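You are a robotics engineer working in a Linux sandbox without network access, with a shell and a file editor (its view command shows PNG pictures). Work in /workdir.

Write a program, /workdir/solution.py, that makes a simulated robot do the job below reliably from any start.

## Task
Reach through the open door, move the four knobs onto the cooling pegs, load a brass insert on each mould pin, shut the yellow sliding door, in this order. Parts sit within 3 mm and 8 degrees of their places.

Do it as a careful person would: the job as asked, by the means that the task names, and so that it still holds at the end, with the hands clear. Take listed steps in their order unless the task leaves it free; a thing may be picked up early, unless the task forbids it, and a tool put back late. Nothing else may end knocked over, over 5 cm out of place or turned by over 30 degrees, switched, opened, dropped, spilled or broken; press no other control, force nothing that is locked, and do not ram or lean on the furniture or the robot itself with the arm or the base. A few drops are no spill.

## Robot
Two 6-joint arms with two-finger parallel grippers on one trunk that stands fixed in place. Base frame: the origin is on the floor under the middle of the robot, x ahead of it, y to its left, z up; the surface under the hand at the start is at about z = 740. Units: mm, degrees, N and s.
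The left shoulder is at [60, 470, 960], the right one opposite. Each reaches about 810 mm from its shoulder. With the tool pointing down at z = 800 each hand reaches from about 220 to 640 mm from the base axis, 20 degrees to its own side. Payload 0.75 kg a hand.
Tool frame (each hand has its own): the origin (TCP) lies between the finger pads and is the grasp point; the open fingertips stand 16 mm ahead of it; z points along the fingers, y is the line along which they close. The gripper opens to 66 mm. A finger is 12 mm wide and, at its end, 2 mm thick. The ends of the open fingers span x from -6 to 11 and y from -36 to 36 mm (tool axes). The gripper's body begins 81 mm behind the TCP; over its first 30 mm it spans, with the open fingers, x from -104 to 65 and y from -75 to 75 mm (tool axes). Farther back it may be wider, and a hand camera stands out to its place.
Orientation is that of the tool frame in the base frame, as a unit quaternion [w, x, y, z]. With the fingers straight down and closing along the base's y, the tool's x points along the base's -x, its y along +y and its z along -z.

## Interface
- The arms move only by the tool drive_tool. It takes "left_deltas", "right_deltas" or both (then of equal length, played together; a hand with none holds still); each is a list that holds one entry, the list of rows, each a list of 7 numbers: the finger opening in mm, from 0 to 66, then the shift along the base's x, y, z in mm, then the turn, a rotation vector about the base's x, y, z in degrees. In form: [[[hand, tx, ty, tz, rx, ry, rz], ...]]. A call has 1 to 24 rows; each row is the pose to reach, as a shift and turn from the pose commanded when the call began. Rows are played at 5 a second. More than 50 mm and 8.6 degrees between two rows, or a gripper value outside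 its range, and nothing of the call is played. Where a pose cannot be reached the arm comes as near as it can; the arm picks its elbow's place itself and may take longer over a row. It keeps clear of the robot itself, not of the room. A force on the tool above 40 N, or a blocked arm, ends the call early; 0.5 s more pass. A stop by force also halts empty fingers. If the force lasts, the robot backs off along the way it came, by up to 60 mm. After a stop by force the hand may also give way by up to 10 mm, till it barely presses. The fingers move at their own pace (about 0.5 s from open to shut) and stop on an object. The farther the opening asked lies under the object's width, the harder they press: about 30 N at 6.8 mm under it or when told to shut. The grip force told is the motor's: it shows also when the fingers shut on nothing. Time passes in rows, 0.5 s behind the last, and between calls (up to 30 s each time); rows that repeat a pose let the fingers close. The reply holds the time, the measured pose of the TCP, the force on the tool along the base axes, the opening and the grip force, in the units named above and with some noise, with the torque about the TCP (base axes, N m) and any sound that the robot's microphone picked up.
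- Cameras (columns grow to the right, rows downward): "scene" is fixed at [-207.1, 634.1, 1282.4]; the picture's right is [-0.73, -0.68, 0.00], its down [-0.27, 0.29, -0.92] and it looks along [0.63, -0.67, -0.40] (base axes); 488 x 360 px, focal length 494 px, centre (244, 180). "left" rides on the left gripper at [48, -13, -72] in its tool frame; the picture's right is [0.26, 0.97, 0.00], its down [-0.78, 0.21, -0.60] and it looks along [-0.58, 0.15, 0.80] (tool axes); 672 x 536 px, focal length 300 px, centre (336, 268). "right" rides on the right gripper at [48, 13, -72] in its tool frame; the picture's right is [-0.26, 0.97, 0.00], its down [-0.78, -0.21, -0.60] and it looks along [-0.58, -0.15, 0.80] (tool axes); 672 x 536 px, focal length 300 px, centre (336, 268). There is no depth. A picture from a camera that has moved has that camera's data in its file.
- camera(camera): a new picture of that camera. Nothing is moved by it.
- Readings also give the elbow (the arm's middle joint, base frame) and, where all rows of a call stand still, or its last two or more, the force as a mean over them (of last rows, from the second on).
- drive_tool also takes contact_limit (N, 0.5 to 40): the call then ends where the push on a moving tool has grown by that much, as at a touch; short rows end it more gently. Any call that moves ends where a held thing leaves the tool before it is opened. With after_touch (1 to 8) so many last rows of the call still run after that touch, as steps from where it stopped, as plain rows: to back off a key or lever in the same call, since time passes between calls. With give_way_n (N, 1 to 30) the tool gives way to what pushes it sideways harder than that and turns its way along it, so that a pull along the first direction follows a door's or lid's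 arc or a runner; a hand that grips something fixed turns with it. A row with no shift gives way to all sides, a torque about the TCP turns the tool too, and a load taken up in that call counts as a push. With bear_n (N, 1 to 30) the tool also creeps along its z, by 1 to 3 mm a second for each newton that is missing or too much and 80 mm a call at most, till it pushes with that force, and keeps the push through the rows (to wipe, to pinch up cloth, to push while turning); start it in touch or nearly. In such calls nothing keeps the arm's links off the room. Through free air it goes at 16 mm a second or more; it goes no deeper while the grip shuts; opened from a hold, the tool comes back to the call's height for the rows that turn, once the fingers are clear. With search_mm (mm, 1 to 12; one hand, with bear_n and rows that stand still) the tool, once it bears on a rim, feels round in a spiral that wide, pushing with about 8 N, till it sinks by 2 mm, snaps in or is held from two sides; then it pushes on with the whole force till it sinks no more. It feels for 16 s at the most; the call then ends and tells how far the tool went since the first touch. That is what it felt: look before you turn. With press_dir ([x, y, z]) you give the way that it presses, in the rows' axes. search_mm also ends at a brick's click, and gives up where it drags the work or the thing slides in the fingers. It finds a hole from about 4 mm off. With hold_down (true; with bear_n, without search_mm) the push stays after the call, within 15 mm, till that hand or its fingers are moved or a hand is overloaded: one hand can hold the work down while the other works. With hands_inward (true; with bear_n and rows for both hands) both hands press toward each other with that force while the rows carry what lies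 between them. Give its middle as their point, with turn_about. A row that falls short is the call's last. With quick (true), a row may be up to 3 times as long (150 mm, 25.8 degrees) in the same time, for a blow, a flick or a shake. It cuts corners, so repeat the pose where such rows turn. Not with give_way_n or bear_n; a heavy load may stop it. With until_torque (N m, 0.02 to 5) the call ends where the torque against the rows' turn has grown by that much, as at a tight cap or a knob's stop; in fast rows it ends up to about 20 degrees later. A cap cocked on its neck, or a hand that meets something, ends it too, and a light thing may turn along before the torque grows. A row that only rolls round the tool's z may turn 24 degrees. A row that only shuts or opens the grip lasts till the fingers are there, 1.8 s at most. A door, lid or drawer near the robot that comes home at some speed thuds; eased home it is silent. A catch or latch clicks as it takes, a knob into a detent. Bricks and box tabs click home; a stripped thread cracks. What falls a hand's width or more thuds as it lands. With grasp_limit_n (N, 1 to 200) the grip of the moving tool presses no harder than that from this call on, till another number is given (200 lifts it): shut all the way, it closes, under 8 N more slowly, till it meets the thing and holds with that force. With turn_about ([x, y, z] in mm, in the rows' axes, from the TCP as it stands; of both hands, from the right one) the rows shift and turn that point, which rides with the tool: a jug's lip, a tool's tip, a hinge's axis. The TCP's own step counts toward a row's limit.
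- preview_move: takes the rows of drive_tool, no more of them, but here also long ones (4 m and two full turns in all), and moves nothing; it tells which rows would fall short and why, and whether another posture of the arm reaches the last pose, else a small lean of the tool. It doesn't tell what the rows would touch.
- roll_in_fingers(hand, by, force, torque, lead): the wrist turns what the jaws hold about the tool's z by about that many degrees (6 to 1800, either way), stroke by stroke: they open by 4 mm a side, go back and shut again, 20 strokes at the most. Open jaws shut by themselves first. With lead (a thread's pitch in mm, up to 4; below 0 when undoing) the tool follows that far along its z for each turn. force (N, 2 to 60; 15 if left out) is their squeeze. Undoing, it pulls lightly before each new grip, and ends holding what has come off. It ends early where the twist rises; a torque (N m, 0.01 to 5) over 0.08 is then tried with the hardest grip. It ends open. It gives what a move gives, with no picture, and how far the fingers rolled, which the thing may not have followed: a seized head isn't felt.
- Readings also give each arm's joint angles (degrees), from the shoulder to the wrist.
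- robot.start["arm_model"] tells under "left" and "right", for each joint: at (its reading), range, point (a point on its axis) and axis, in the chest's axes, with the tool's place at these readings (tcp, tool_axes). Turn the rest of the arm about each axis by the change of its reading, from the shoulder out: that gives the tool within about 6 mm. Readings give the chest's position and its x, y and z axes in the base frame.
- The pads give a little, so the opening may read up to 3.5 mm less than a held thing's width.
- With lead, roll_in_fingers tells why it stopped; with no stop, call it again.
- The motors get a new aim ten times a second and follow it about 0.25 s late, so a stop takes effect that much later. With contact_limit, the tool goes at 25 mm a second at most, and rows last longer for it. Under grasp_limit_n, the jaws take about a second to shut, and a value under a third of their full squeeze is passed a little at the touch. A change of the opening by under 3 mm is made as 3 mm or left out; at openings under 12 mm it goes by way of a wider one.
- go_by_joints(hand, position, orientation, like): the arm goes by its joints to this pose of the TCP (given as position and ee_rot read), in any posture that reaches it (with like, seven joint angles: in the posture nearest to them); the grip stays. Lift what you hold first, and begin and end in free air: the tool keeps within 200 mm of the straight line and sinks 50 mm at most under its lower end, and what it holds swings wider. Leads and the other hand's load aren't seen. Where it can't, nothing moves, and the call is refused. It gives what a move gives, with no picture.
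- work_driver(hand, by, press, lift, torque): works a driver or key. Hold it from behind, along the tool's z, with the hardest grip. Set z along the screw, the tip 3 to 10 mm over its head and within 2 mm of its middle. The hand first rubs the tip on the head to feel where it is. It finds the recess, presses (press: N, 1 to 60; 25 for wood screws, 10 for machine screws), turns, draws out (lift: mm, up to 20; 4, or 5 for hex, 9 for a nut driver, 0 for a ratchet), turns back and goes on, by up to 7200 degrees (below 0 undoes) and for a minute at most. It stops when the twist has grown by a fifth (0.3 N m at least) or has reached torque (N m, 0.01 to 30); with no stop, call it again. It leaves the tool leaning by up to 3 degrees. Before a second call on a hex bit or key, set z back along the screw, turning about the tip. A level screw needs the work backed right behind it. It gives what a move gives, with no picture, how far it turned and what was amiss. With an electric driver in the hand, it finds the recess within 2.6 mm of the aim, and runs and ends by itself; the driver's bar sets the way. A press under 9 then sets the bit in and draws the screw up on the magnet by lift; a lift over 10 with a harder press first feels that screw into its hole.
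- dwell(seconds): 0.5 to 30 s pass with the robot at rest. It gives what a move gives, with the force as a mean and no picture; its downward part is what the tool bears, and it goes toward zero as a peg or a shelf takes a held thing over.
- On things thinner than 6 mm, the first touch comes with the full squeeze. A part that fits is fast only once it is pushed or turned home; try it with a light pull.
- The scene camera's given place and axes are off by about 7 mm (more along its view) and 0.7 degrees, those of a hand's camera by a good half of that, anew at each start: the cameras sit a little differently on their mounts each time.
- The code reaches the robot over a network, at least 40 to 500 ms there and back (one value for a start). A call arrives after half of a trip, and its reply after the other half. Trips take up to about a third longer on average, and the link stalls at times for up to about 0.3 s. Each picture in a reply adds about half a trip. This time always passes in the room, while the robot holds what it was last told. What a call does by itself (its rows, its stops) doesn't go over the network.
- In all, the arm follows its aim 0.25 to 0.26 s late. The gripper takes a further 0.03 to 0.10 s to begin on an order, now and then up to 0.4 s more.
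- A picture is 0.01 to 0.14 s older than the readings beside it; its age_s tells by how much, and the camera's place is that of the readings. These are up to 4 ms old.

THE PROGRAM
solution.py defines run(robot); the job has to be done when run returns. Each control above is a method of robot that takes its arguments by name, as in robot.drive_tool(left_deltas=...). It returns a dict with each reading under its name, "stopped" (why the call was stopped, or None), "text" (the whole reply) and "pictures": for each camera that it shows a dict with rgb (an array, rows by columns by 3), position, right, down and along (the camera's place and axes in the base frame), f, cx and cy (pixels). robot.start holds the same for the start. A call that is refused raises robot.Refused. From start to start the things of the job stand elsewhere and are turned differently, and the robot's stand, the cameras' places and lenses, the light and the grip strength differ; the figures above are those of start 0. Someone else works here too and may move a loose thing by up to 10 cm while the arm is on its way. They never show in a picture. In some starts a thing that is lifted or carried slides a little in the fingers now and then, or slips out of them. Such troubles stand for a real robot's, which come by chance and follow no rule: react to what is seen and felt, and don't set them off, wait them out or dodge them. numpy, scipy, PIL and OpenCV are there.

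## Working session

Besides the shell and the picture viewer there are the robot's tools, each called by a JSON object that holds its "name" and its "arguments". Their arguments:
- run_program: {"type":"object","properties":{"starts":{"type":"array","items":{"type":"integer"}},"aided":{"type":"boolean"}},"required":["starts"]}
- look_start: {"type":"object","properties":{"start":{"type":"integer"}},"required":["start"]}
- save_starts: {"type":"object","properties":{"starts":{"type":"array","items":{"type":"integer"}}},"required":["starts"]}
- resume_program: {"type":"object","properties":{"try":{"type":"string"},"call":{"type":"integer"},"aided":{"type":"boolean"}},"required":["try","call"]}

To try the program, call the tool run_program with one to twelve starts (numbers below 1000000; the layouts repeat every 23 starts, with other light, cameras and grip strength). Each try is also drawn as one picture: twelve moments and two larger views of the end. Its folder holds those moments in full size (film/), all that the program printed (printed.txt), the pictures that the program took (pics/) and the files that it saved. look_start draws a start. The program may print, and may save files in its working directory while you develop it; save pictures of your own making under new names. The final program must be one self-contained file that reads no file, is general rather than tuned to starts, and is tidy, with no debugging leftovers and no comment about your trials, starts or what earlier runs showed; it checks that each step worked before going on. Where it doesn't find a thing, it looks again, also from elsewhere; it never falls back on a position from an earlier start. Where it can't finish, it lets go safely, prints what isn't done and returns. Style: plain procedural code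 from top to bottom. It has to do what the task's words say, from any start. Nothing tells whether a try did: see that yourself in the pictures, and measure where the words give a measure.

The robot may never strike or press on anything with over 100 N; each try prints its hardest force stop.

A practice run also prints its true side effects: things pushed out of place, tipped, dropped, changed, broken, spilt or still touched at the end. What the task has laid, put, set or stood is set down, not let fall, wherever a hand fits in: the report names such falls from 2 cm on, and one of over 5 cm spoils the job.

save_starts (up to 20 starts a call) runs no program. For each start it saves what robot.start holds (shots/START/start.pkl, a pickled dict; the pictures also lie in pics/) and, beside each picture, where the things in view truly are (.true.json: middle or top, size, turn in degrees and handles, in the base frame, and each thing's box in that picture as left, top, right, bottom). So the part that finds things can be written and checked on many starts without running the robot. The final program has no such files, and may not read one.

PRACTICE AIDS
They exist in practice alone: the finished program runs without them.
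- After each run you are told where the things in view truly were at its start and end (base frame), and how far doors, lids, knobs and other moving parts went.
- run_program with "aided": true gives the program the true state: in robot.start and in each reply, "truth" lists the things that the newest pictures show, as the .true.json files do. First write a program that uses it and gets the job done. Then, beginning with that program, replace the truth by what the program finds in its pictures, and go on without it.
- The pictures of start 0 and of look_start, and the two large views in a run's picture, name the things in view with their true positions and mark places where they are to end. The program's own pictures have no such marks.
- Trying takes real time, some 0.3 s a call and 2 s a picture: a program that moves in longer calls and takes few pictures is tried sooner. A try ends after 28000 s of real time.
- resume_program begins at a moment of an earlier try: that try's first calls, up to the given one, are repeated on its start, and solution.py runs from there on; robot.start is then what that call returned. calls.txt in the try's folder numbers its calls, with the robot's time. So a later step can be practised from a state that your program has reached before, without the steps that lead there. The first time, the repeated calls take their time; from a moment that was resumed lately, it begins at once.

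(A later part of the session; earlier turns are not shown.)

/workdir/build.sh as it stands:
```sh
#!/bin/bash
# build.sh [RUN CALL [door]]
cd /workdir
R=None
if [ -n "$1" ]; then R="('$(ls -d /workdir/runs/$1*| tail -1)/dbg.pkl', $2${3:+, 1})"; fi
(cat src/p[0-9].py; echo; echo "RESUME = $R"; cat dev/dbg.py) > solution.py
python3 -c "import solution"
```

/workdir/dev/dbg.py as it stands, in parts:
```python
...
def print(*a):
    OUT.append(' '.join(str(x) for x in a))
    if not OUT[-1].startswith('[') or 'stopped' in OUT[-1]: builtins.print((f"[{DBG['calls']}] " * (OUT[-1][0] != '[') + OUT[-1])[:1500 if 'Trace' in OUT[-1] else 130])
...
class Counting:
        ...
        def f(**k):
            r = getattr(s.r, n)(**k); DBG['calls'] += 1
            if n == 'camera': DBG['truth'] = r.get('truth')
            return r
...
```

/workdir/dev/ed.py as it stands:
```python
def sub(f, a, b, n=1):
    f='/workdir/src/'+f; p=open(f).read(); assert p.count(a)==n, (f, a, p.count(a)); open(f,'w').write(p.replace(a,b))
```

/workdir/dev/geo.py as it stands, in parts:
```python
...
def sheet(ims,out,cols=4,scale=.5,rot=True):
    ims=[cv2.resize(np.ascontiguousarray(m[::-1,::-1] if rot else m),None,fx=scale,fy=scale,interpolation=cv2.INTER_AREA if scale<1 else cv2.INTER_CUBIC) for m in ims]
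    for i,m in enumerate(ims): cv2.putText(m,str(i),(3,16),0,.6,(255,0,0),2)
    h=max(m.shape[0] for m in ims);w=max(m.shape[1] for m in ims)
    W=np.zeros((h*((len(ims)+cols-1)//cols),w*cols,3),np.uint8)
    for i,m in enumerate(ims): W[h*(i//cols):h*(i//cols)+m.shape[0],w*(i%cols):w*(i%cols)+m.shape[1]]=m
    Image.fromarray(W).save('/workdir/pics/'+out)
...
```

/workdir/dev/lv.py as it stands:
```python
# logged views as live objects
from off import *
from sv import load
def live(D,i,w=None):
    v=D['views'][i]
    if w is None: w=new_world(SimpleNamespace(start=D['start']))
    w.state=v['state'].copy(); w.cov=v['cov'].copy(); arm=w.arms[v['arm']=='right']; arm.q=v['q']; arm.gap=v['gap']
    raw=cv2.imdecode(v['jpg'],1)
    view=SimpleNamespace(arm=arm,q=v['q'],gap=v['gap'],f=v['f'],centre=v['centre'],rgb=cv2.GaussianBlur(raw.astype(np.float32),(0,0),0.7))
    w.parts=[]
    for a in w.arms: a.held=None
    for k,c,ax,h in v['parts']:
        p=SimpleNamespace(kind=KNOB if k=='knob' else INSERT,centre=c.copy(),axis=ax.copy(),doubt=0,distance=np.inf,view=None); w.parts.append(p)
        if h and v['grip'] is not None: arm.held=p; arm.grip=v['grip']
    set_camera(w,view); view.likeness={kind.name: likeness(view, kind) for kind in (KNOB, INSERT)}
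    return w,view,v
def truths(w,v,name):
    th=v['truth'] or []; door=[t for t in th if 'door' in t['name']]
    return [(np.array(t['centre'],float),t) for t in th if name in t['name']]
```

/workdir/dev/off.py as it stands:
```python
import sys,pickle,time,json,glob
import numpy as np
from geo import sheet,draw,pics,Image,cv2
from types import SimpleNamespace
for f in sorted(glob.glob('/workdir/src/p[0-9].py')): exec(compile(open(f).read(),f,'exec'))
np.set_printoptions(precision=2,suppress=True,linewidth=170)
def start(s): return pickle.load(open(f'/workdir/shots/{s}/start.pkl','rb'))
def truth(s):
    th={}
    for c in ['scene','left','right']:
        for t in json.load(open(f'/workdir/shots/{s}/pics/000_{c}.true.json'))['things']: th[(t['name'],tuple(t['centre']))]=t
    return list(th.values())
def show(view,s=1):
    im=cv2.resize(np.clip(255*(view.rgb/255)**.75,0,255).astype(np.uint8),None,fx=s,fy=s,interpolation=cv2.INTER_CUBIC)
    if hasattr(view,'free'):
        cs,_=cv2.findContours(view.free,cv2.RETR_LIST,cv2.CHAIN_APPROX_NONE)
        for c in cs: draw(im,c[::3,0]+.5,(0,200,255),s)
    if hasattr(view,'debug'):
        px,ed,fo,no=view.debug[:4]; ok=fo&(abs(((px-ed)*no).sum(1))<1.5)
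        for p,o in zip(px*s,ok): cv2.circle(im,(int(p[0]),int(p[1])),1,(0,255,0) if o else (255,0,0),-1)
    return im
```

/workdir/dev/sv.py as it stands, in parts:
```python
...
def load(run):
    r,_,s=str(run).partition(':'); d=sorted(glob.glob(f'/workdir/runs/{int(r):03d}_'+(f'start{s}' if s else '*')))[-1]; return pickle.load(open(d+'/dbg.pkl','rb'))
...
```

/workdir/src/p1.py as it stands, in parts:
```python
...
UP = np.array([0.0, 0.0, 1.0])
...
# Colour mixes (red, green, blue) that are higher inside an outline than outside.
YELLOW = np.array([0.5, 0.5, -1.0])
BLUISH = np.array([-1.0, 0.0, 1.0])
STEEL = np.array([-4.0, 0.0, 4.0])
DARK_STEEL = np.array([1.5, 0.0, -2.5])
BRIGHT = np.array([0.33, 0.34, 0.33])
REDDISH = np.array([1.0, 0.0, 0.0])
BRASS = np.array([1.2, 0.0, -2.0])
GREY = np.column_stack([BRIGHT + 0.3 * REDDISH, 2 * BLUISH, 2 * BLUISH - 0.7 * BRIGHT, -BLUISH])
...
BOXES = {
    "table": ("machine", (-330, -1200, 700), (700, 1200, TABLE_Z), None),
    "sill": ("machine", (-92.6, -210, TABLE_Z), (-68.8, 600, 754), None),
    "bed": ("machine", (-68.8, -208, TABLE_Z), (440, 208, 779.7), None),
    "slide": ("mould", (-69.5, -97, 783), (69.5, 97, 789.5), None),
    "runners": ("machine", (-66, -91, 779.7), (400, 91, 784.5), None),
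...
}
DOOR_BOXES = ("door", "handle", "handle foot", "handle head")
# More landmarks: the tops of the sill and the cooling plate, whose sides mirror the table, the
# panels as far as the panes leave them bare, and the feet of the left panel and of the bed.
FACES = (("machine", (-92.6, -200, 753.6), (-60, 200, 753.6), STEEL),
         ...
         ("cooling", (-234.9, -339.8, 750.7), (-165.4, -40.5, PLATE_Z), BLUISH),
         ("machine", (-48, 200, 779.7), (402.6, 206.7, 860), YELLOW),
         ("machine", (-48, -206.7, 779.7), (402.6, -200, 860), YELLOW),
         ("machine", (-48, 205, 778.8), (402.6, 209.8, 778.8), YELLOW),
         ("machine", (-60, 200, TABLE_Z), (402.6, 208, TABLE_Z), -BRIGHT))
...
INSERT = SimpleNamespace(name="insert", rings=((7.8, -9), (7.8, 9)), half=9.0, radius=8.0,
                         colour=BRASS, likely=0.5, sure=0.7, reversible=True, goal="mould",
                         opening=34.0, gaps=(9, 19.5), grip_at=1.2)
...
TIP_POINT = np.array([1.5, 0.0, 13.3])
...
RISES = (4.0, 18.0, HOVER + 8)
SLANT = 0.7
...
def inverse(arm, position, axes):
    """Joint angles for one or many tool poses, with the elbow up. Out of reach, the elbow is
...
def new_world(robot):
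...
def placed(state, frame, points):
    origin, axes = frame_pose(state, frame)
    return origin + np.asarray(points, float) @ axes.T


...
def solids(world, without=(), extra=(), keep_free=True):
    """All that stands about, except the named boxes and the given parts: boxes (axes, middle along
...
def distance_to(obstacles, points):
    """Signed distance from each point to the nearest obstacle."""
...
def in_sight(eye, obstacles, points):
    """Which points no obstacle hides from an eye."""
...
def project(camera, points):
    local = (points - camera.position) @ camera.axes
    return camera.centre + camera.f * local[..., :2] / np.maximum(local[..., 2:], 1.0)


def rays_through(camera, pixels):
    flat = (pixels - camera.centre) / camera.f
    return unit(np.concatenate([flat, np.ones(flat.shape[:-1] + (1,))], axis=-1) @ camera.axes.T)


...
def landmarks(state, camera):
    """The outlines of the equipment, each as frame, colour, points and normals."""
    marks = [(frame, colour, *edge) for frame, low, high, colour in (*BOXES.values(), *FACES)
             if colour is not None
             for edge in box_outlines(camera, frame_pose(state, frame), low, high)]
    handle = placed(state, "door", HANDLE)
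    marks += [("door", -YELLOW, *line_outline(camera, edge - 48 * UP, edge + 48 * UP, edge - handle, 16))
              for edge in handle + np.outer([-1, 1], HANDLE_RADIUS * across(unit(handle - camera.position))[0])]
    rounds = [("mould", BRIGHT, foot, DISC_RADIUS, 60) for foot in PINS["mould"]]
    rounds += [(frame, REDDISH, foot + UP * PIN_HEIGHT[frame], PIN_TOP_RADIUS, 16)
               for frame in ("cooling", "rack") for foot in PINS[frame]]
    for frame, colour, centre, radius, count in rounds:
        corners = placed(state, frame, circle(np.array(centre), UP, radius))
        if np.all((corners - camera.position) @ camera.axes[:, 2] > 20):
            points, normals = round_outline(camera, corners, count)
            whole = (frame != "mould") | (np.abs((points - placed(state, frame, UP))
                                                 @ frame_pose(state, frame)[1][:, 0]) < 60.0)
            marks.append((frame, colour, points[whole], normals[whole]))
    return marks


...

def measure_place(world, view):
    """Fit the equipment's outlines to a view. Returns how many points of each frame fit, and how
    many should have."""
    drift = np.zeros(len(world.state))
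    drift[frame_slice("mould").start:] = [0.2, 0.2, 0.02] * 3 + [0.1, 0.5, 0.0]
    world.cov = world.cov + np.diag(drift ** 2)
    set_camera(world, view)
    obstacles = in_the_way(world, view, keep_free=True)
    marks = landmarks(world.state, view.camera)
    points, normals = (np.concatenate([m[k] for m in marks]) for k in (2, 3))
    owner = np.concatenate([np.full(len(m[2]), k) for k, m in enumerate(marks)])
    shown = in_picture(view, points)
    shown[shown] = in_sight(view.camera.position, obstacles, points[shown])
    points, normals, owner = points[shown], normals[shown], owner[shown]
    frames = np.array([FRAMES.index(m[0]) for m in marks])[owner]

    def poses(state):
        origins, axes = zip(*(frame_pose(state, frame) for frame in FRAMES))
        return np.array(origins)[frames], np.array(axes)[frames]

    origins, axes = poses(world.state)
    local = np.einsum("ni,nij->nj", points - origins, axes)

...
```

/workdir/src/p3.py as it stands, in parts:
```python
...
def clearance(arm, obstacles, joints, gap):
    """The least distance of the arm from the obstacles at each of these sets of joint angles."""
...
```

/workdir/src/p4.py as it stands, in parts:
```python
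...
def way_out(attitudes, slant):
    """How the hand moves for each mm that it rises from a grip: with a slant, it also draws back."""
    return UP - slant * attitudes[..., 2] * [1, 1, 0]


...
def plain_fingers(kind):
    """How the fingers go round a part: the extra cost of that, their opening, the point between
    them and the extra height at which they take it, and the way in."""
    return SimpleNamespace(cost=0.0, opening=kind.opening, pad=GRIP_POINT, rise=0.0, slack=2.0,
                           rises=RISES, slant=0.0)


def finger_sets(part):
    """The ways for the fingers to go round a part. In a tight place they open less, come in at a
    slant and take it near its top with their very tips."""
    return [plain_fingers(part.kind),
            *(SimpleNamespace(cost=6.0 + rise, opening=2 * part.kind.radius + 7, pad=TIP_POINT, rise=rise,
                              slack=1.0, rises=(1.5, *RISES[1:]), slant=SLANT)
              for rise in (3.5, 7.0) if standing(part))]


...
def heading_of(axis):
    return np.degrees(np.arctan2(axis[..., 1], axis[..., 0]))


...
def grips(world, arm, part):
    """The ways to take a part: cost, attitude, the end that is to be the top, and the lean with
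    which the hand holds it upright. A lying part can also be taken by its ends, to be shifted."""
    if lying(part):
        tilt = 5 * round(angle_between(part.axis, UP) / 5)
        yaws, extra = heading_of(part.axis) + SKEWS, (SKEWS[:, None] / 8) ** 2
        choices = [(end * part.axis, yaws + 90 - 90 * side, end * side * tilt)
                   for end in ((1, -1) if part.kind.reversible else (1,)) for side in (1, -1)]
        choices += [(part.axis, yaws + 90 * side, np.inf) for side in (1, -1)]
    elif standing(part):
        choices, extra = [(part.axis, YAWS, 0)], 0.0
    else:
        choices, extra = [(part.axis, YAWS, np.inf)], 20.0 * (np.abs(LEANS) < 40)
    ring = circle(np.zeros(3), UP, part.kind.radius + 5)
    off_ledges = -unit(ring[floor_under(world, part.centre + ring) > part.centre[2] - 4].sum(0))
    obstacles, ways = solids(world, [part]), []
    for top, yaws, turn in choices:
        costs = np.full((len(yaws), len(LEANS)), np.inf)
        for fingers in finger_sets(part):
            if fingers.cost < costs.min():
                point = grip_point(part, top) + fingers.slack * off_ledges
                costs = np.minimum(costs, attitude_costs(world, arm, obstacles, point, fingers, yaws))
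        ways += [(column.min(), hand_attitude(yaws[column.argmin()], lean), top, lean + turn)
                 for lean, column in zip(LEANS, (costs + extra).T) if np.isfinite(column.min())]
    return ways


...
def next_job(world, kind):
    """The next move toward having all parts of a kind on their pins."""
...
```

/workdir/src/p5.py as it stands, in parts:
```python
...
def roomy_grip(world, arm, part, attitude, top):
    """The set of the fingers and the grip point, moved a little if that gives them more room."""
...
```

```bash
cd /workdir/dev; python3 - <<'E'
from ed import sub
sub('p4.py','''def finger_sets(part):
    """The ways for the fingers to go round a part. In a tight place they open less, come in at a
    slant and take it near its top with their very tips."""
    return [plain_fingers(part.kind),
            *(SimpleNamespace(cost=6.0 + rise, opening=2 * part.kind.radius + 7, pad=TIP_POINT, rise=rise,
                              slack=1.0, rises=(1.5, *RISES[1:]), slant=SLANT)
''','''def finger_sets(world, part):
    """The ways for the fingers to go round a part. In a tight place they open less and take it
    near its top with their very tips; unless it is on a pin, they come and go at a slant."""
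    on_pin = distance_to(solids(world, [part]), part.centre) < 5
    return [plain_fingers(part.kind),
            *(SimpleNamespace(cost=6.0 + rise, opening=2 * part.kind.radius + 7, pad=TIP_POINT, rise=rise,
                              slack=1.0, rises=(1.5, *RISES[1:]), slant=0.0 if on_pin else SLANT)
''')
sub('p4.py','in finger_sets(part)','in finger_sets(world, part)')
sub('p5.py','in finger_sets(part)','in finger_sets(world, part)')
# yellow on yellow
sub('p1.py','''DOOR_BOXES = ("door", "handle", "handle foot", "handle head")
''','''DOOR_BOXES = ("door", "handle", "handle foot", "handle head")
YELLOW_BOXES = ("door", "left post", "right post", "left panel", "right panel")
''')
sub('p1.py','''    shown[shown] = in_sight(view.camera.position, obstacles, points[shown])
''','''    shown[shown] = in_sight(view.camera.position, obstacles, points[shown])
    shown &= ~np.array([m[1] is YELLOW for m in marks])[owner] | clear_of_yellow(world, view, points, normals)
''')
sub('p1.py','''def measure_place(world, view):''','''def clear_of_yellow(world, view, points, normals):
    """Which outline points have none of the yellow equipment beside them in the picture."""
    yellow = solids(world, {*BOXES, "pins", "handle"}.difference(YELLOW_BOXES), keep_free=False)
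    beside = rays_through(view.camera, project(view.camera, points) + 4 * normals)
    return in_sight(view.camera.position, yellow, view.camera.position + 1500 * beside)


def measure_place(world, view):''')
sub('p1.py','''YELLOW = np.array([0.5, 0.5, -1.0])
''','''YELLOW = np.array([0.5, 0.5, -1.0])
PANEL = YELLOW.copy()
''')
sub('p1.py','(402.6, 206.7, 860), YELLOW)','(402.6, 206.7, 860), PANEL)')
sub('p1.py','(402.6, -200, 860), YELLOW)','(402.6, -200, 860), PANEL)')
sub('p1.py','(402.6, 209.8, 778.8), YELLOW)','(402.6, 209.8, 778.8), PANEL)')
E
cd ..; ./build.sh; cd dev; cat > t46.py <<'E'
from lv import *
for org,p in (((525,-110),(-57,223.4)),((525,-110),(-56,224.8)),((475,-60),(-32,246.4)),((475,-60),(-50,222.4)),((475,-60),(-59,267.4)),((475,-10),(-3,223.4)),((475,-10),(-40,220.4))):
  for gap in (38,28):
    w=new_world(SimpleNamespace(start=start(5))); w.turn_of=INSERT
    w.state[24:26]=org; w.state[37]=gap-395
    part=SimpleNamespace(kind=INSERT,centre=placed(w.state,'machine',(*p,749)),axis=UP,doubt=0); w.parts=[part]
    t=time.time()
    for w.setbacks in range(6):
        job=next_job(w,INSERT)
        if job[0]<np.inf: break
    if job[0]==np.inf: print(p,gap,'NO JOB'); continue
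    c,arm,part,att,top,tg=job; f,pt=roomy_grip(w,arm,part,att,top)
    room=clearance(arm,solids(w,[part]),inverse(arm,pt-att@f.pad+np.outer([0,8,18,38],way_out(att,f.slant)),att),f.opening)
    print(p,gap,'sb',w.setbacks,'cost %.1f'%c,arm.name,round(heading_of(att[:,2])),att[2,0].round(2),tg,f.opening,pt-part.centre,room,'%.1fs'%(time.time()-t))
E
python3 t46.py
cat > t49.py <<'E'
from lv import *
D=load('20:10')
for fix in (0,1):
  if not fix: keep=clear_of_yellow; clear_of_yellow=lambda w,v,p,n: np.ones(len(p),bool)
  else: clear_of_yellow=keep
  for i in range(70,90):
    if i>=len(D['views']): break
    if D['views'][i]['support']['door'][1]<30: continue
    out=[]
    for d in (-6,0,6):
        w,view,v=live(D,i); w.cov[37,37]+=64; w.state[37]+=d; w.random=np.random.default_rng(1)
        j=np.arange(view.arm.index,view.arm.index+6); w.cov[j,j]+=0.02
        s=measure_place(w,view); out.append('%.1f+-%.1f %s %s'%(395+w.state[37],w.cov[37,37]**.5,s['door'],s['machine']))
    print(fix,i,v['call'],round(395+v['state'][37],1),out)
E
python3 t49.py; grep -n "door\|slide" ../runs/020_start10/log.txt | cut -c1-170
```

```text
(-57, 223.4) 38 sb 0 cost 28.7 left -120 -0.71 ('machine', (-205, 10.0, 740.0)) 23.0 [0.  0.  8.2] [ 1.2  5.2  7.7 12.8] 2.5s
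(-57, 223.4) 28 sb 0 cost 28.7 left -120 -0.71 ('machine', (-205, 10.0, 740.0)) 23.0 [0.  0.  8.2] [ 1.2  5.2  8.  16.6] 2.4s
(-56, 224.8) 38 sb 0 cost 26.3 left -130 -0.71 ('machine', (-205, 10.0, 740.0)) 23.0 [1.  0.  4.7] [ 2.1  5.6  7.4 15. ] 2.1s
(-56, 224.8) 28 sb 0 cost 26.3 left -130 -0.71 ('machine', (-205, 10.0, 740.0)) 23.0 [1.  0.  4.7] [ 2.1  5.6  7.4 15. ] 2.4s
(-32, 246.4) 38 sb 0 cost 4.6 left -120 -0.57 ('machine', (-205, 10.0, 740.0)) 34.0 [0.  0.  1.2] [2.9 6.8 6.8 6.8] 2.1s
(-32, 246.4) 28 sb 0 cost 4.6 left -120 -0.57 ('machine', (-205, 10.0, 740.0)) 34.0 [0.  0.  1.2] [2.9 6.8 6.8 6.8] 2.5s
(-50, 222.4) 38 sb 0 cost 21.9 left -110 -0.71 ('machine', (-205, 10.0, 740.0)) 23.0 [0.  1.  4.7] [ 3.9  7.6 10.2 16.9] 2.4s
(-50, 222.4) 28 sb 0 cost 21.0 left -100 -0.71 ('machine', (-205, 10.0, 740.0)) 23.0 [0.5 0.  4.7] [ 4.2  7.4 11.5 16.7] 3.0s
(-59, 267.4) 38 sb 0 cost 20.2 left -160 -0.71 ('machine', (-205, 10.0, 740.0)) 23.0 [0.5 0.  4.7] [ 2.9  6.   7.7 11.4] 2.5s
(-59, 267.4) 28 sb 0 cost 20.2 left -160 -0.71 ('machine', (-205, 10.0, 740.0)) 23.0 [0.5 0.  4.7] [ 2.9  6.   7.7 11.4] 2.9s
(-3, 223.4) 38 sb 0 cost 15.0 left -90 -0.71 ('machine', (-205, 10.0, 740.0)) 34.0 [0.  0.  1.2] [2.8 4.9 4.8 2.9] 2.3s
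(-3, 223.4) 28 sb 0 cost 15.0 left -90 -0.71 ('machine', (-205, 10.0, 740.0)) 34.0 [0.  0.  1.2] [2.8 4.9 4.8 2.9] 2.6s
(-40, 220.4) 38 sb 0 cost 19.9 left -100 -0.71 ('machine', (-205, 10.0, 740.0)) 23.0 [0.  1.  4.7] [ 3.8  7.7 10.5 20.3] 2.5s
(-40, 220.4) 28 sb 0 cost 18.9 left -90 0.64 ('machine', (-205, 10.0, 740.0)) 34.0 [0.  0.  1.2] [0.  3.6 3.6 3.1] 2.6s
0 73 325 32.6 ['32.6+-0.7 (49, 49) (52, 61)', '32.6+-0.7 (48, 48) (52, 61)', '32.7+-0.7 (46, 47) (52, 61)']
0 74 327 32.6 ['32.5+-0.7 (37, 40) (33, 51)', '32.5+-0.7 (37, 39) (33, 51)', '32.6+-0.7 (37, 38) (34, 51)']
0 75 336 32.5 ['32.5+-0.8 (35, 38) (15, 43)', '32.5+-0.8 (35, 37) (15, 43)', '32.5+-0.8 (32, 35) (15, 43)']
0 76 339 32.7 ['32.2+-0.8 (51, 51) (53, 58)', '32.4+-0.8 (50, 50) (53, 58)', '32.5+-0.8 (50, 50) (53, 58)']
0 77 345 31.9 ['31.8+-0.3 (101, 111) (76, 92)', '31.8+-0.3 (104, 114) (76, 92)', '31.8+-0.3 (108, 120) (77, 92)']
0 78 363 374.8 ['374.6+-0.6 (53, 96) (37, 64)', '374.8+-0.5 (52, 94) (60, 87)', '368.6+-0.8 (47, 76) (60, 87)']
0 79 368 374.7 ['388.4+-0.6 (108, 110) (88, 101)', '388.4+-0.6 (115, 116) (88, 101)', '388.4+-0.6 (115, 115) (89, 101)']
0 80 381 390.9 ['390.8+-0.5 (32, 32) (65, 72)', '391.4+-0.5 (29, 29) (65, 72)', '392.1+-0.4 (13, 13) (75, 85)']
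1 73 325 32.6 ['32.6+-0.7 (49, 49) (52, 61)', '32.6+-0.7 (48, 48) (52, 61)', '32.7+-0.7 (46, 47) (52, 61)']
1 74 327 32.6 ['32.5+-0.7 (37, 40) (33, 51)', '32.5+-0.7 (37, 39) (33, 51)', '32.6+-0.7 (37, 38) (34, 51)']
1 75 336 32.5 ['32.5+-0.8 (35, 38) (15, 43)', '32.5+-0.8 (35, 37) (15, 43)', '32.5+-0.8 (32, 35) (15, 43)']
1 76 339 32.7 ['32.2+-0.8 (51, 51) (53, 58)', '32.4+-0.8 (50, 50) (53, 58)', '32.5+-0.8 (50, 50) (53, 58)']
1 77 345 31.9 ['31.8+-0.3 (101, 111) (76, 92)', '31.8+-0.3 (104, 114) (76, 92)', '31.8+-0.3 (108, 120) (77, 92)']
1 78 363 374.8 ['374.6+-0.6 (53, 96) (37, 64)', '374.8+-0.5 (52, 94) (60, 87)', '368.6+-0.8 (47, 76) (60, 87)']
1 79 368 374.7 ['388.4+-0.6 (108, 110) (88, 101)', '388.4+-0.6 (115, 116) (88, 101)', '388.4+-0.6 (115, 115) (89, 101)']
1 80 381 390.9 ['390.8+-0.5 (32, 32) (65, 72)', '391.4+-0.5 (29, 29) (65, 72)', '392.1+-0.4 (13, 13) (75, 85)']
155:[243] door right [ 0.8  0.5 -0.3] 359.7 389.7
158:[252] slide 100.0 99.3 292.0 [ 3.2 10.  -5. ] 15.8
159:[254] slide 100.0 100.7 191.3 [ 4.3  8.2 -8.1] 15.8
160:[256] slide 100.0 101.9 89.3 [  5.9   8.2 -11.3] 15.8
161:[258] slide 57.7 59.0 30.3 [  9.    8.1 -12.3] 15.8
163:[265] door seen {'machine': (174, 191), 'mould': (0, 0), 'cooling': (20, 21), 'rack': (0, 0), 'door': (93, 94)} 31.2
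205:[339] door right [ 0.8  0.5 -0.3] 357.3 32.7
208:[351] slide 100.0 99.3 131.2 [-3.4 -5.9  3.9] 15.8
209:[353] slide 100.0 100.6 231.7 [-2.9 -6.   3.1] 15.8
210:[355] slide 100.0 100.9 332.7 [-2.3 -9.2  4.6] 15.8
211:[357] slide 56.6 53.7 386.4 [-4.1 -9.7  3.9] 15.8
213:[363] door seen {'machine': (64, 102), 'mould': (13, 13), 'cooling': (0, 0), 'rack': (36, 57), 'door': (53, 104)} 374.8
214:[363] door left [ 0.6 -0.1 -0.8] 15.2 374.8
217:[374] slide 15.2 13.5 388.2 [ 4.8 -7.6  0.2] 15.8
219:[381] door seen {'machine': (65, 72), 'mould': (21, 29), 'cooling': (110, 110), 'rack': (101, 101), 'door': (32, 32)} 390.9
274:[462] door right [ 0.8  0.5 -0.3] 370.8 387.5
277:[472] slide 100.0 100.2 290.5 [3.1 9.6 0.7] 15.8
278:[474] slide 100.0 100.9 189.6 [ 4.5  8.3 -1.4] 15.8
279:[476] slide 100.0 100.5 89.1 [ 5.7  8.6 -5. ] 15.8
280:[478] slide 64.1 65.1 24.0 [ 8.1  7.4 -8.5] 15.8
281:[480] slide 4.0 4.9 19.1 [10.3  6.7 -4.6] 15.8
283:[486] door seen {'machine': (141, 165), 'mould': (0, 0), 'cooling': (19, 19), 'rack': (0, 0), 'door': (92, 92)} 20.2
284:[486] door right [ 0.6  0.  -0.8] 35.2 20.2
287:[495] slide 4.0 2.9 17.6 [ 4.5  8.4 -3.5] 15.8
288:[496] slide 4.0 1.9 15.7 [ 3.9  7.6 -2. ] 15.8
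289:[497] slide 4.0 4.2 11.5 [ 3.  7. -2.] 15.8
290:[498] slide 4.0 5.7 5.8 [ 4.5  7.5 -5.1] 15.8
291:[499] slide 4.0 4.6 1.1 [ 1.4  3.4 -1. ] 15.8
293:[500] slide 4.0 1.8 -0.7 [ 3.5  6.7 -2.5] 15.8
294:[501] slide 2.0 0.0 -0.7 [ 4.6  9.6 -4.6] 15.8
296:[507] door seen {'machine': (65, 70), 'mould': (0, 0), 'cooling': (17, 17), 'rack': (0, 0), 'door': (91, 91)} -0.4
```

```bash
cd /workdir/dev; sed -n 278,297p ../runs/020_start10/log.txt | cut -c1-220; cat > t49.py <<'E'
from lv import *
import off
D=load('20:10'); ims=[]
for fix in (0,1):
  if not fix: keep=off.clear_of_yellow; off.clear_of_yellow=lambda w,v,p,n: np.ones(len(p),bool)
  else: off.clear_of_yellow=keep
  for i in (78,):
    out=[]
    for d in (378,382,386.4,392):
        w,view,v=live(D,i); w.cov[37,:]=w.cov[:,37]=0; w.cov[37,37]=64; w.state[37]=d-395; w.random=np.random.default_rng(1)
        j=np.arange(view.arm.index,view.arm.index+6); w.cov[j,j]+=0.04
        s=measure_place(w,view); out.append('%.1f+-%.1f %s %s'%(395+w.state[37],w.cov[37,37]**.5,s['door'],s['machine']))
        if d==386.4: ims.append(show(view))
    print(fix,i,v['call'],round(395+v['state'][37],1),out)
sheet(ims,'sv.png',cols=2)
E
python3 t49.py
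```

```text
[474] slide 100.0 100.9 189.6 [ 4.5  8.3 -1.4] 15.8
[476] slide 100.0 100.5 89.1 [ 5.7  8.6 -5. ] 15.8
[478] slide 64.1 65.1 24.0 [ 8.1  7.4 -8.5] 15.8
[480] slide 4.0 4.9 19.1 [10.3  6.7 -4.6] 15.8
[486] view 100 right 141/165 0/0 19/19 0/0 92/92 K4 I4
[486] door seen {'machine': (141, 165), 'mould': (0, 0), 'cooling': (19, 19), 'rack': (0, 0), 'door': (92, 92)} 20.2
[486] door right [ 0.6  0.  -0.8] 35.2 20.2
[489] view 101 right 85/105 0/0 0/0 0/0 87/90 K4 I4
[494] handle gap 15.8
[495] slide 4.0 2.9 17.6 [ 4.5  8.4 -3.5] 15.8
[496] slide 4.0 1.9 15.7 [ 3.9  7.6 -2. ] 15.8
[497] slide 4.0 4.2 11.5 [ 3.  7. -2.] 15.8
[498] slide 4.0 5.7 5.8 [ 4.5  7.5 -5.1] 15.8
[499] slide 4.0 4.6 1.1 [ 1.4  3.4 -1. ] 15.8
[500]    heard: click
[500] slide 4.0 1.8 -0.7 [ 3.5  6.7 -2.5] 15.8
[501] slide 2.0 0.0 -0.7 [ 4.6  9.6 -4.6] 15.8
[507] view 102 right 65/70 0/0 17/17 0/0 91/91 K4 I4
[507] door seen {'machine': (65, 70), 'mould': (0, 0), 'cooling': (17, 17), 'rack': (0, 0), 'door': (91, 91)} -0.4
Done.
0 78 363 374.8 ['374.8+-0.6 (55, 106) (63, 101)', '374.8+-0.6 (54, 105) (63, 101)', '374.8+-0.6 (53, 104) (62, 101)', '374.8+-0.6 (52, 103) (62, 101)']
1 78 363 374.8 ['368.6+-0.8 (48, 89) (60, 87)', '368.7+-0.8 (47, 76) (59, 87)', '387.3+-0.6 (47, 74) (60, 87)', '387.4+-0.6 (45, 72) (60, 87)']
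```

View /workdir/pics/sv.png

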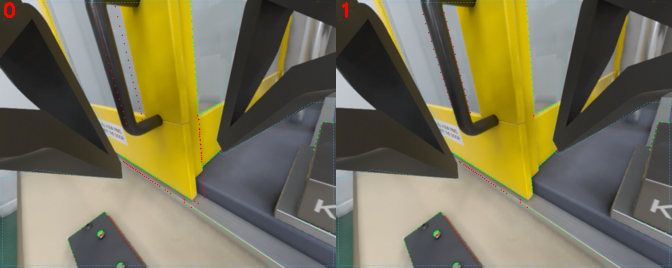

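```bash
cd /workdir/dev; python3 - <<'E'
from ed import sub
sub('p1.py','''("door", -YELLOW, *line_outline''','''("door", BLACK, *line_outline''')
sub('p1.py','''BRASS = np''','''BLACK = np.column_stack([-YELLOW, -BRIGHT])
BRASS = np''')
E
sed -i "s/ims.append(show(view))/ims.append(show(view,2)[:800,200:1000])/; s/cols=2)/cols=2,scale=1)/" t49.py; python3 t49.py
```

```text
0 78 363 374.8 ['387.5+-0.6 (84, 106) (63, 101)', '387.6+-0.6 (83, 105) (63, 101)', '387.6+-0.6 (82, 104) (63, 101)', '387.7+-0.6 (81, 103) (63, 101)']
1 78 363 374.8 ['387.4+-0.6 (78, 89) (60, 87)', '387.4+-0.5 (76, 76) (60, 87)', '387.5+-0.6 (74, 74) (60, 87)', '387.5+-0.6 (72, 72) (60, 87)']
```

View /workdir/pics/sv.png

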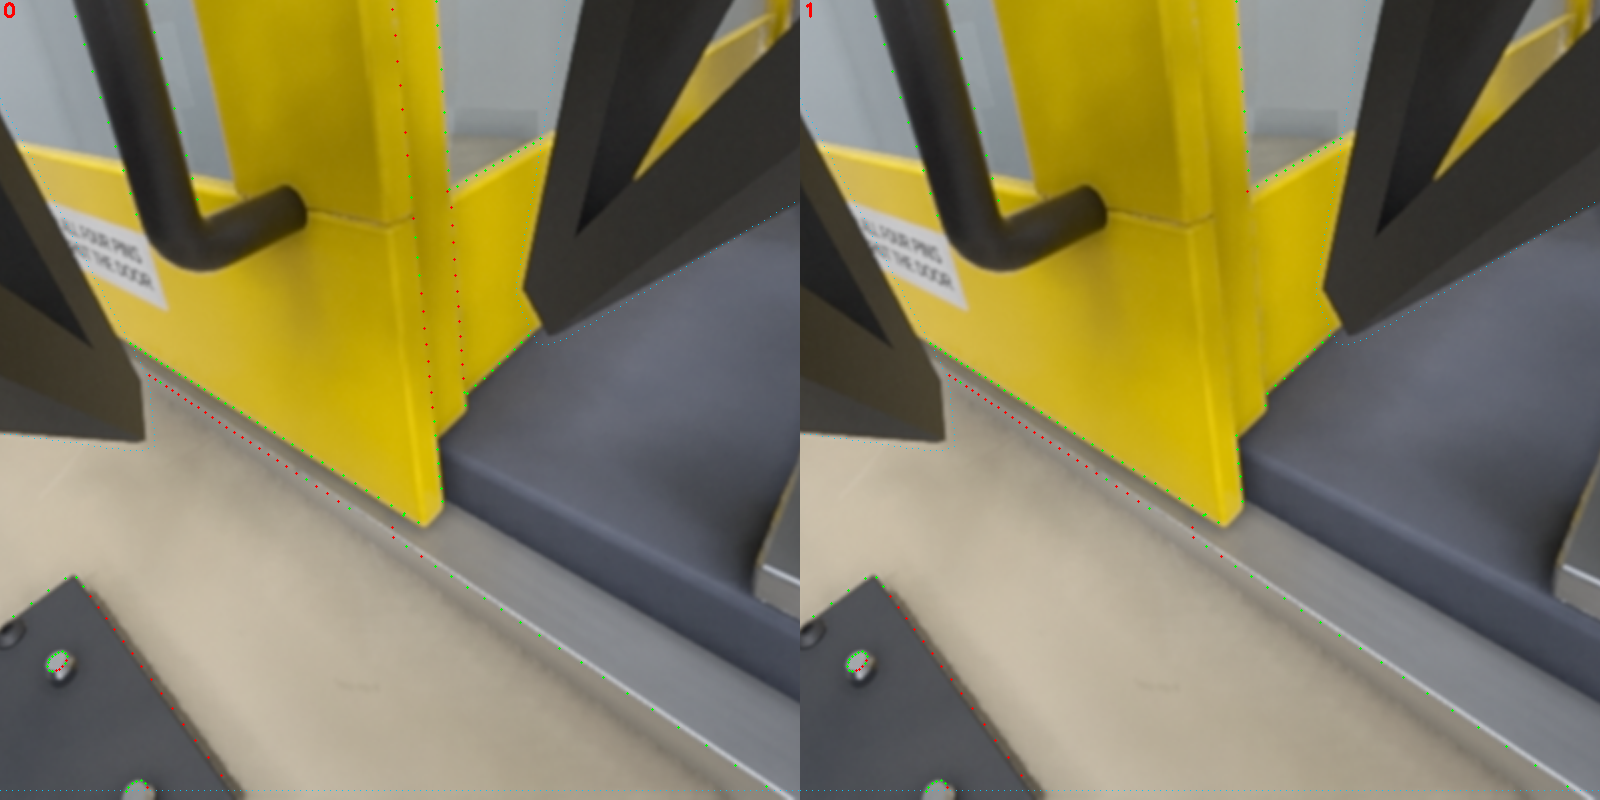

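```bash
cd /workdir; ./build.sh 020_start5 312; ls runs | tail -3
```

```text
019_start7
020_start10
020_start5
```

{"name": "resume_program", "arguments": {"try": "020_start5", "call": 312, "aided": true}}

```text
start 5: the program ran to its end; ended at 865 s after 169 calls; force stops 0; side effects: none; picture: runs/021_start5/film.png
truly, at the start (base frame, mm): fluted knob middle [483.0, -66.0, 849.0], turned -90.0 degrees; brass insert middle [310.0, 208.0, 749.0], turned -126.0 degrees; fluted knob middle [483.0, -153.0, 849.0], turned -90.0 degrees; brass insert middle [325.0, -71.0, 749.0], turned 147.0 degrees; fluted knob middle [549.0, -85.0, 849.0], turned -101.0 degrees; brass insert middle [363.0, -13.0, 747.0], turned -90.0 degrees; fluted knob middle [567.0, -153.0, 849.0], turned -90.0 degrees; yellow sliding door middle [444.0, 273.0, 1003.0], slid to 395.0 (shut 0.0, open 395.0)
truly, at the end (base frame, mm): fluted knob middle [332.0, -265.0, 766.0], turned 128.0 degrees; fluted knob middle [332.0, -194.0, 766.0], turned -51.0 degrees; brass insert middle [567.0, -154.0, 844.0], turned 96.0 degrees; fluted knob middle [332.0, -405.0, 766.0], turned -174.0 degrees; fluted knob middle [333.0, -335.0, 766.0], turned 170.0 degrees; brass insert middle [567.0, -66.0, 844.0], turned 36.0 degrees; yellow sliding door middle [444.0, -122.0, 1003.0], slid to -0.0 (shut 0.0, open 395.0); leaflet middle [577.0, -575.0, 873.0], turned -89.0 degrees
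truly, parts that move: yellow sliding door slides from 0 (shut) to 395 (open) mm: 395 at the start, -0 to 395 on the way, -0 at the end
[366] Setback: the insert does not go down.
[481] Done.
[481] real 297 cpu 15
```

```bash
cd /workdir; head -90 runs/021_start5/log.txt | cut -c1-180
```

```text
[312] job 29.8 left insert [466.9 111.9 749. ] [0. 0. 1.] ('machine', (-205, 10.0, 740.0)) [-0.4 -0.6 -0.7]
[315] view 0 left 41/69 0/0 0/0 70/115 11/14 K4 I4
[315] grip 23.0 [0.5 0.  8.2]
[320] at grip [-1.3 -0.9 -1. ] [-5.7  3.8  5.5]
[321] view 1 left 42/53 0/0 0/0 25/44 3/3 K4 I4
[322] at grip [ 0.1 -0.5  1. ] [-0.5  1.7  3.8]
[323] gap 14.3 [ 6.1  0.1 18.8]
[325] view 2 left 45/58 0/0 0/0 70/116 8/9 K4 I4 held [ 6.1  0.5 18.8] -45.2 -0.1 score 1.05 shown 1.00
[325] put ('machine', (-205, 10.0, 740.0)) 0.0 [ 0.6 -0.4 -0.7]
[330] view 3 left 43/48 0/0 37/37 20/25 37/39 K4 I4 held [ 8.5  0.4 21.1] -60.5 -0.1 score 0.45 shown 1.00
[331]    the left wrist leant on something, up to 5 N
[332] view 4 left 42/45 0/0 35/36 12/28 40/41 K4 I4 held [ 8.6  0.4 21.2] -60.1 0.0 score 0.48 shown 1.00
[332] lower [ -0.7   0.3 -18.9] 0 [-0.1  0.4 -1.3] [ 0.9 -1.2  2.1]
[333]    the left wrist leant on something, up to 7 N
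[333] lower [ -2.2   0.  -18.7] 1 [-0.2 -0.2  0.2] [-1.7  5.9  3.6]
[334]    the left wrist leant on something, up to 5 N
[334] lower [ -2.3   0.  -18.6] 2 [-0.2 -0.1 -2.2] [-0.6  4.9  3.1]
[335]    the left wrist leant on something, up to 5 N
[335] lower [ -2.7   0.1 -18.4] 3 [-0.5  0.1 -4.5] [-0.3  5.2  3.6]
[336]    the left wrist leant on something, up to 5 N
[336] lower [ -2.8   0.1 -18.4] 4 [-0.6  0.1 -7. ] [-0.6  4.7  3.4]
[337]    the left wrist leant on something, up to 5 N
[338] view 5 left 35/45 0/0 32/35 11/32 41/41 K4 I4 held [ 8.7  0.5 21.3] -59.9 0.2 score 0.46 shown 1.00
[338] down [ -1.5  -1.3 -17.9] [ 0.8 -4.7 -3.5]
[341] view 6 left 46/48 0/0 33/35 12/25 45/45 K4 I4 held [ 8.6  0.4 21.3] -59.7 0.3 score 0.39 shown 1.00
[341] lower [ -1.   -2.8 -21.9] 0 [ -0.    0.2 -12.4] [-0.2  6.   3.6]
[342] lower [ -2.5  -2.4 -21.7] 1 [-0.2 -0.1  0. ] [-1.1  4.2  3.2]
[343] lower [ -2.5  -2.4 -21.7] 2 [-0.  -0.1 -2.3] [0.6 4.4 2.8]
[344] lower [ -2.6  -2.3 -21.7] 3 [-0.2  0.  -4.9] [0.2 3.1 3. ]
[345]    the left wrist leant on something, up to 5 N
[345] lower [ -2.7  -1.9 -22. ] 4 [-0.1  0.3 -7.3] [0.3 2.7 3. ]
[346]    the left wrist leant on something, up to 5 N
[347] view 7 left 42/48 0/0 31/34 10/25 47/47 K4 I4 held [ 8.6  0.4 21.3] -59.4 0.5 score 0.38 shown 1.00
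[347] down [ -1.9  -2.9 -22.5] [ 1.4 -6.3 -3.5]
[349]    the left wrist leant on something, up to 4 N
[350] view 8 left 43/48 0/0 32/35 12/25 47/47 K4 I4 held [ 8.6  0.5 21.3] -59.2 0.6 score 0.36 shown 1.00
[350] lower [  0.2  -4.1 -23.3] 0 [ 0.4 -4.8 -9.6] [-1.   4.   2.9]
[351]    the left wrist leant on something, up to 4 N
[351] lower [ -1.2  -3.6 -23.4] 1 [-1.8 -0.6  0.4] [-0.1  5.2  3.2]
[352] lower [ -1.2  -3.5 -23.4] 2 [-1.8 -0.4 -2.1] [-1.1  3.9  3.5]
[353] lower [ -1.3  -3.4 -23.4] 3 [-1.9 -0.3 -4.6] [-0.8  4.1  3.1]
[354] lower [ -1.4  -3.2 -23.4] 4 [-2.  -0.2 -7.2] [-1.5  3.   3.8]
[356] view 9 left 46/49 0/0 32/35 12/25 46/46 K4 I4 held [ 8.5  0.5 21.3] -59.0 0.7 score 0.36 shown 1.00
[356] down [ -0.7  -4.5 -23.2] [ 0.8 -7.3 -3.6]
[358]    the left wrist leant on something, up to 5 N
[359] view 10 left 41/50 0/0 31/33 14/25 46/46 K4 I4 held [ 8.5  0.5 21.3] -58.7 0.8 score 0.41 shown 1.00
[359] lower [ -1.6  -5.  -21.2] 0 [-2.4 -2.3 -0.1] [-0.7  6.3  3.5]
[360]    the left wrist leant on something, up to 5 N
[360] lower [ -3.   -4.4 -21. ] 1 [-3.8 -1.7  0. ] [-1.3  5.4  2.7]
[361]    the left wrist leant on something, up to 4 N
[361] lower [ -3.1  -4.3 -20.9] 2 [-3.9 -1.6 -2.4] [-0.8  5.1  2.8]
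[362] lower [ -3.2  -4.2 -20.9] 3 [-4.  -1.5 -4.9] [-1.4  3.6  3.2]
[363] lower [ -3.3  -4.2 -20.9] 4 [-4.1 -1.4 -7.5] [-1.4  4.   3.4]
[364]    the left wrist leant on something, up to 4 N
[365] view 11 left 45/50 0/0 29/33 13/25 46/46 K4 I4 held [ 8.5  0.5 21.3] -58.4 0.9 score 0.42 shown 1.00
[365] down [ -2.6  -5.4 -20.9] [ 0.7 -6.1 -3.7]
Setback: the insert does not go down.
[368] put ('machine', (-205, 10.0, 740.0)) 0.0 [ 0.6 -0.6 -0.5]
[370] view 12 left 41/45 0/0 73/73 11/11 39/39 K4 I4 held [ 8.4  0.5 21.4] -57.9 0.9 score 0.19 shown 1.00
[372] view 13 left 27/33 0/0 53/72 13/15 24/24 K4 I4 held [ 8.4  0.4 21.5] -57.9 1.0 score 0.54 shown 1.00
[372] lower [  2.1  -1.  -14.8] 0 [ 0.5 -1.4  0.4] [-1.2  3.2  2.7]
[373] lower [  1.    0.  -11.8] 0 [ 0.1  0.2 -0.2] [-1.   3.9  3.6]
[374] lower [ 1.   0.6 -9.8] 0 [-0.4 -0.9  0.6] [-1.6  4.1  2.4]
[375] lower [ 0.1  2.2 -9. ] 1 [-0.6 -1.2  0.8] [-2.1  4.5  2.6]
[376] lower [ 0.2  4.5 -7.4] 0 [-0.1 -0.3  0.2] [-1.5  4.5  2.8]
[377] lower [-0.5  6.2 -7.1] 1 [-0.2 -0.4  0.3] [-1.1  4.   3. ]
[378] lower [-1.2  8.  -7.3] 2 [-0.4 -0.8  0.5] [-1.9  5.7  2.3]
[379] lower [-2.2  9.1 -6.4] 0 [-0.6 -1.2  0.8] [-1.9  5.9  2.7]
[380] lower [-2.9 11.  -5. ] 0 [-0.8 -1.8  1.2] [-1.4  4.8  3.3]
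[381] lower [-2.5 14.4 -5.8] 1 [0. 0. 0.] [-2.2  3.9  3.1]
[382] lower [-1.9 14.7 -3.8] 0 [ 0.2 -0.4  0.4] [-1.7  4.6  3.1]
[383] lower [-1.8 14.6 -0.7] 0 [-0.  0. -0.] [-1.4  2.9  3.2]
[385] view 14 left 16/20 0/0 20/62 10/11 24/24 K4 I4 held [ 8.   0.5 21.6] -51.4 0.9 score 0.97 shown 1.00
[385] down [-1.2 16.4 -2.3] [ 0.5 -2.6 -1.2]
[388] view 15 left 55/68 0/0 67/72 7/7 58/61 K4 I4
[388] door right [ 0.5  0.4 -0.8] 361.8 28.2
[393] view 16 right 184/228 0/0 0/0 64/84 152/154 K4 I4
[398] handle gap 15.6
[399] slide 100.0 100.0 129.1 [-6.  -5.7  4.2] 15.6
[401] slide 100.0 100.0 229.1 [-4.7 -7.2  3.8] 15.6
[403] slide 100.0 101.1 330.2 [-5.3 -8.4  4.1] 15.6
[405] slide 59.8 60.4 390.5 [-4.4 -9.2  4.6] 15.6
[412] view 17 right 56/88 12/12 0/0 45/64 78/78 K4 I4
[412] door seen {'machine': (56, 88), 'mould': (12, 12), 'cooling': (0, 0), 'rack': (45, 64), 'door': (78, 78)} 391.1
[412] job 3.1 right insert [ 321.2 -117.6  748.9] [ 0. -0.  1.] ('mould', (42.2, 43.6, 835.0)) [-0.1  0.4 -0.9]
[414] view 18 right 22/22 4/4 13/14 87/115 0/0 K4 I4
[414] grip 34.0 [ 0.  -0.   1.2]
[418] at grip [ 0.8 -0.2 -0.4] [-2.7 -2.2  1.9]
[419] view 19 right 3/3 0/0 16/20 85/120 0/0 K4 I4
[421] at grip [ 0.2 -1.   0.2] [-3.  -1.2  2.1]
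```

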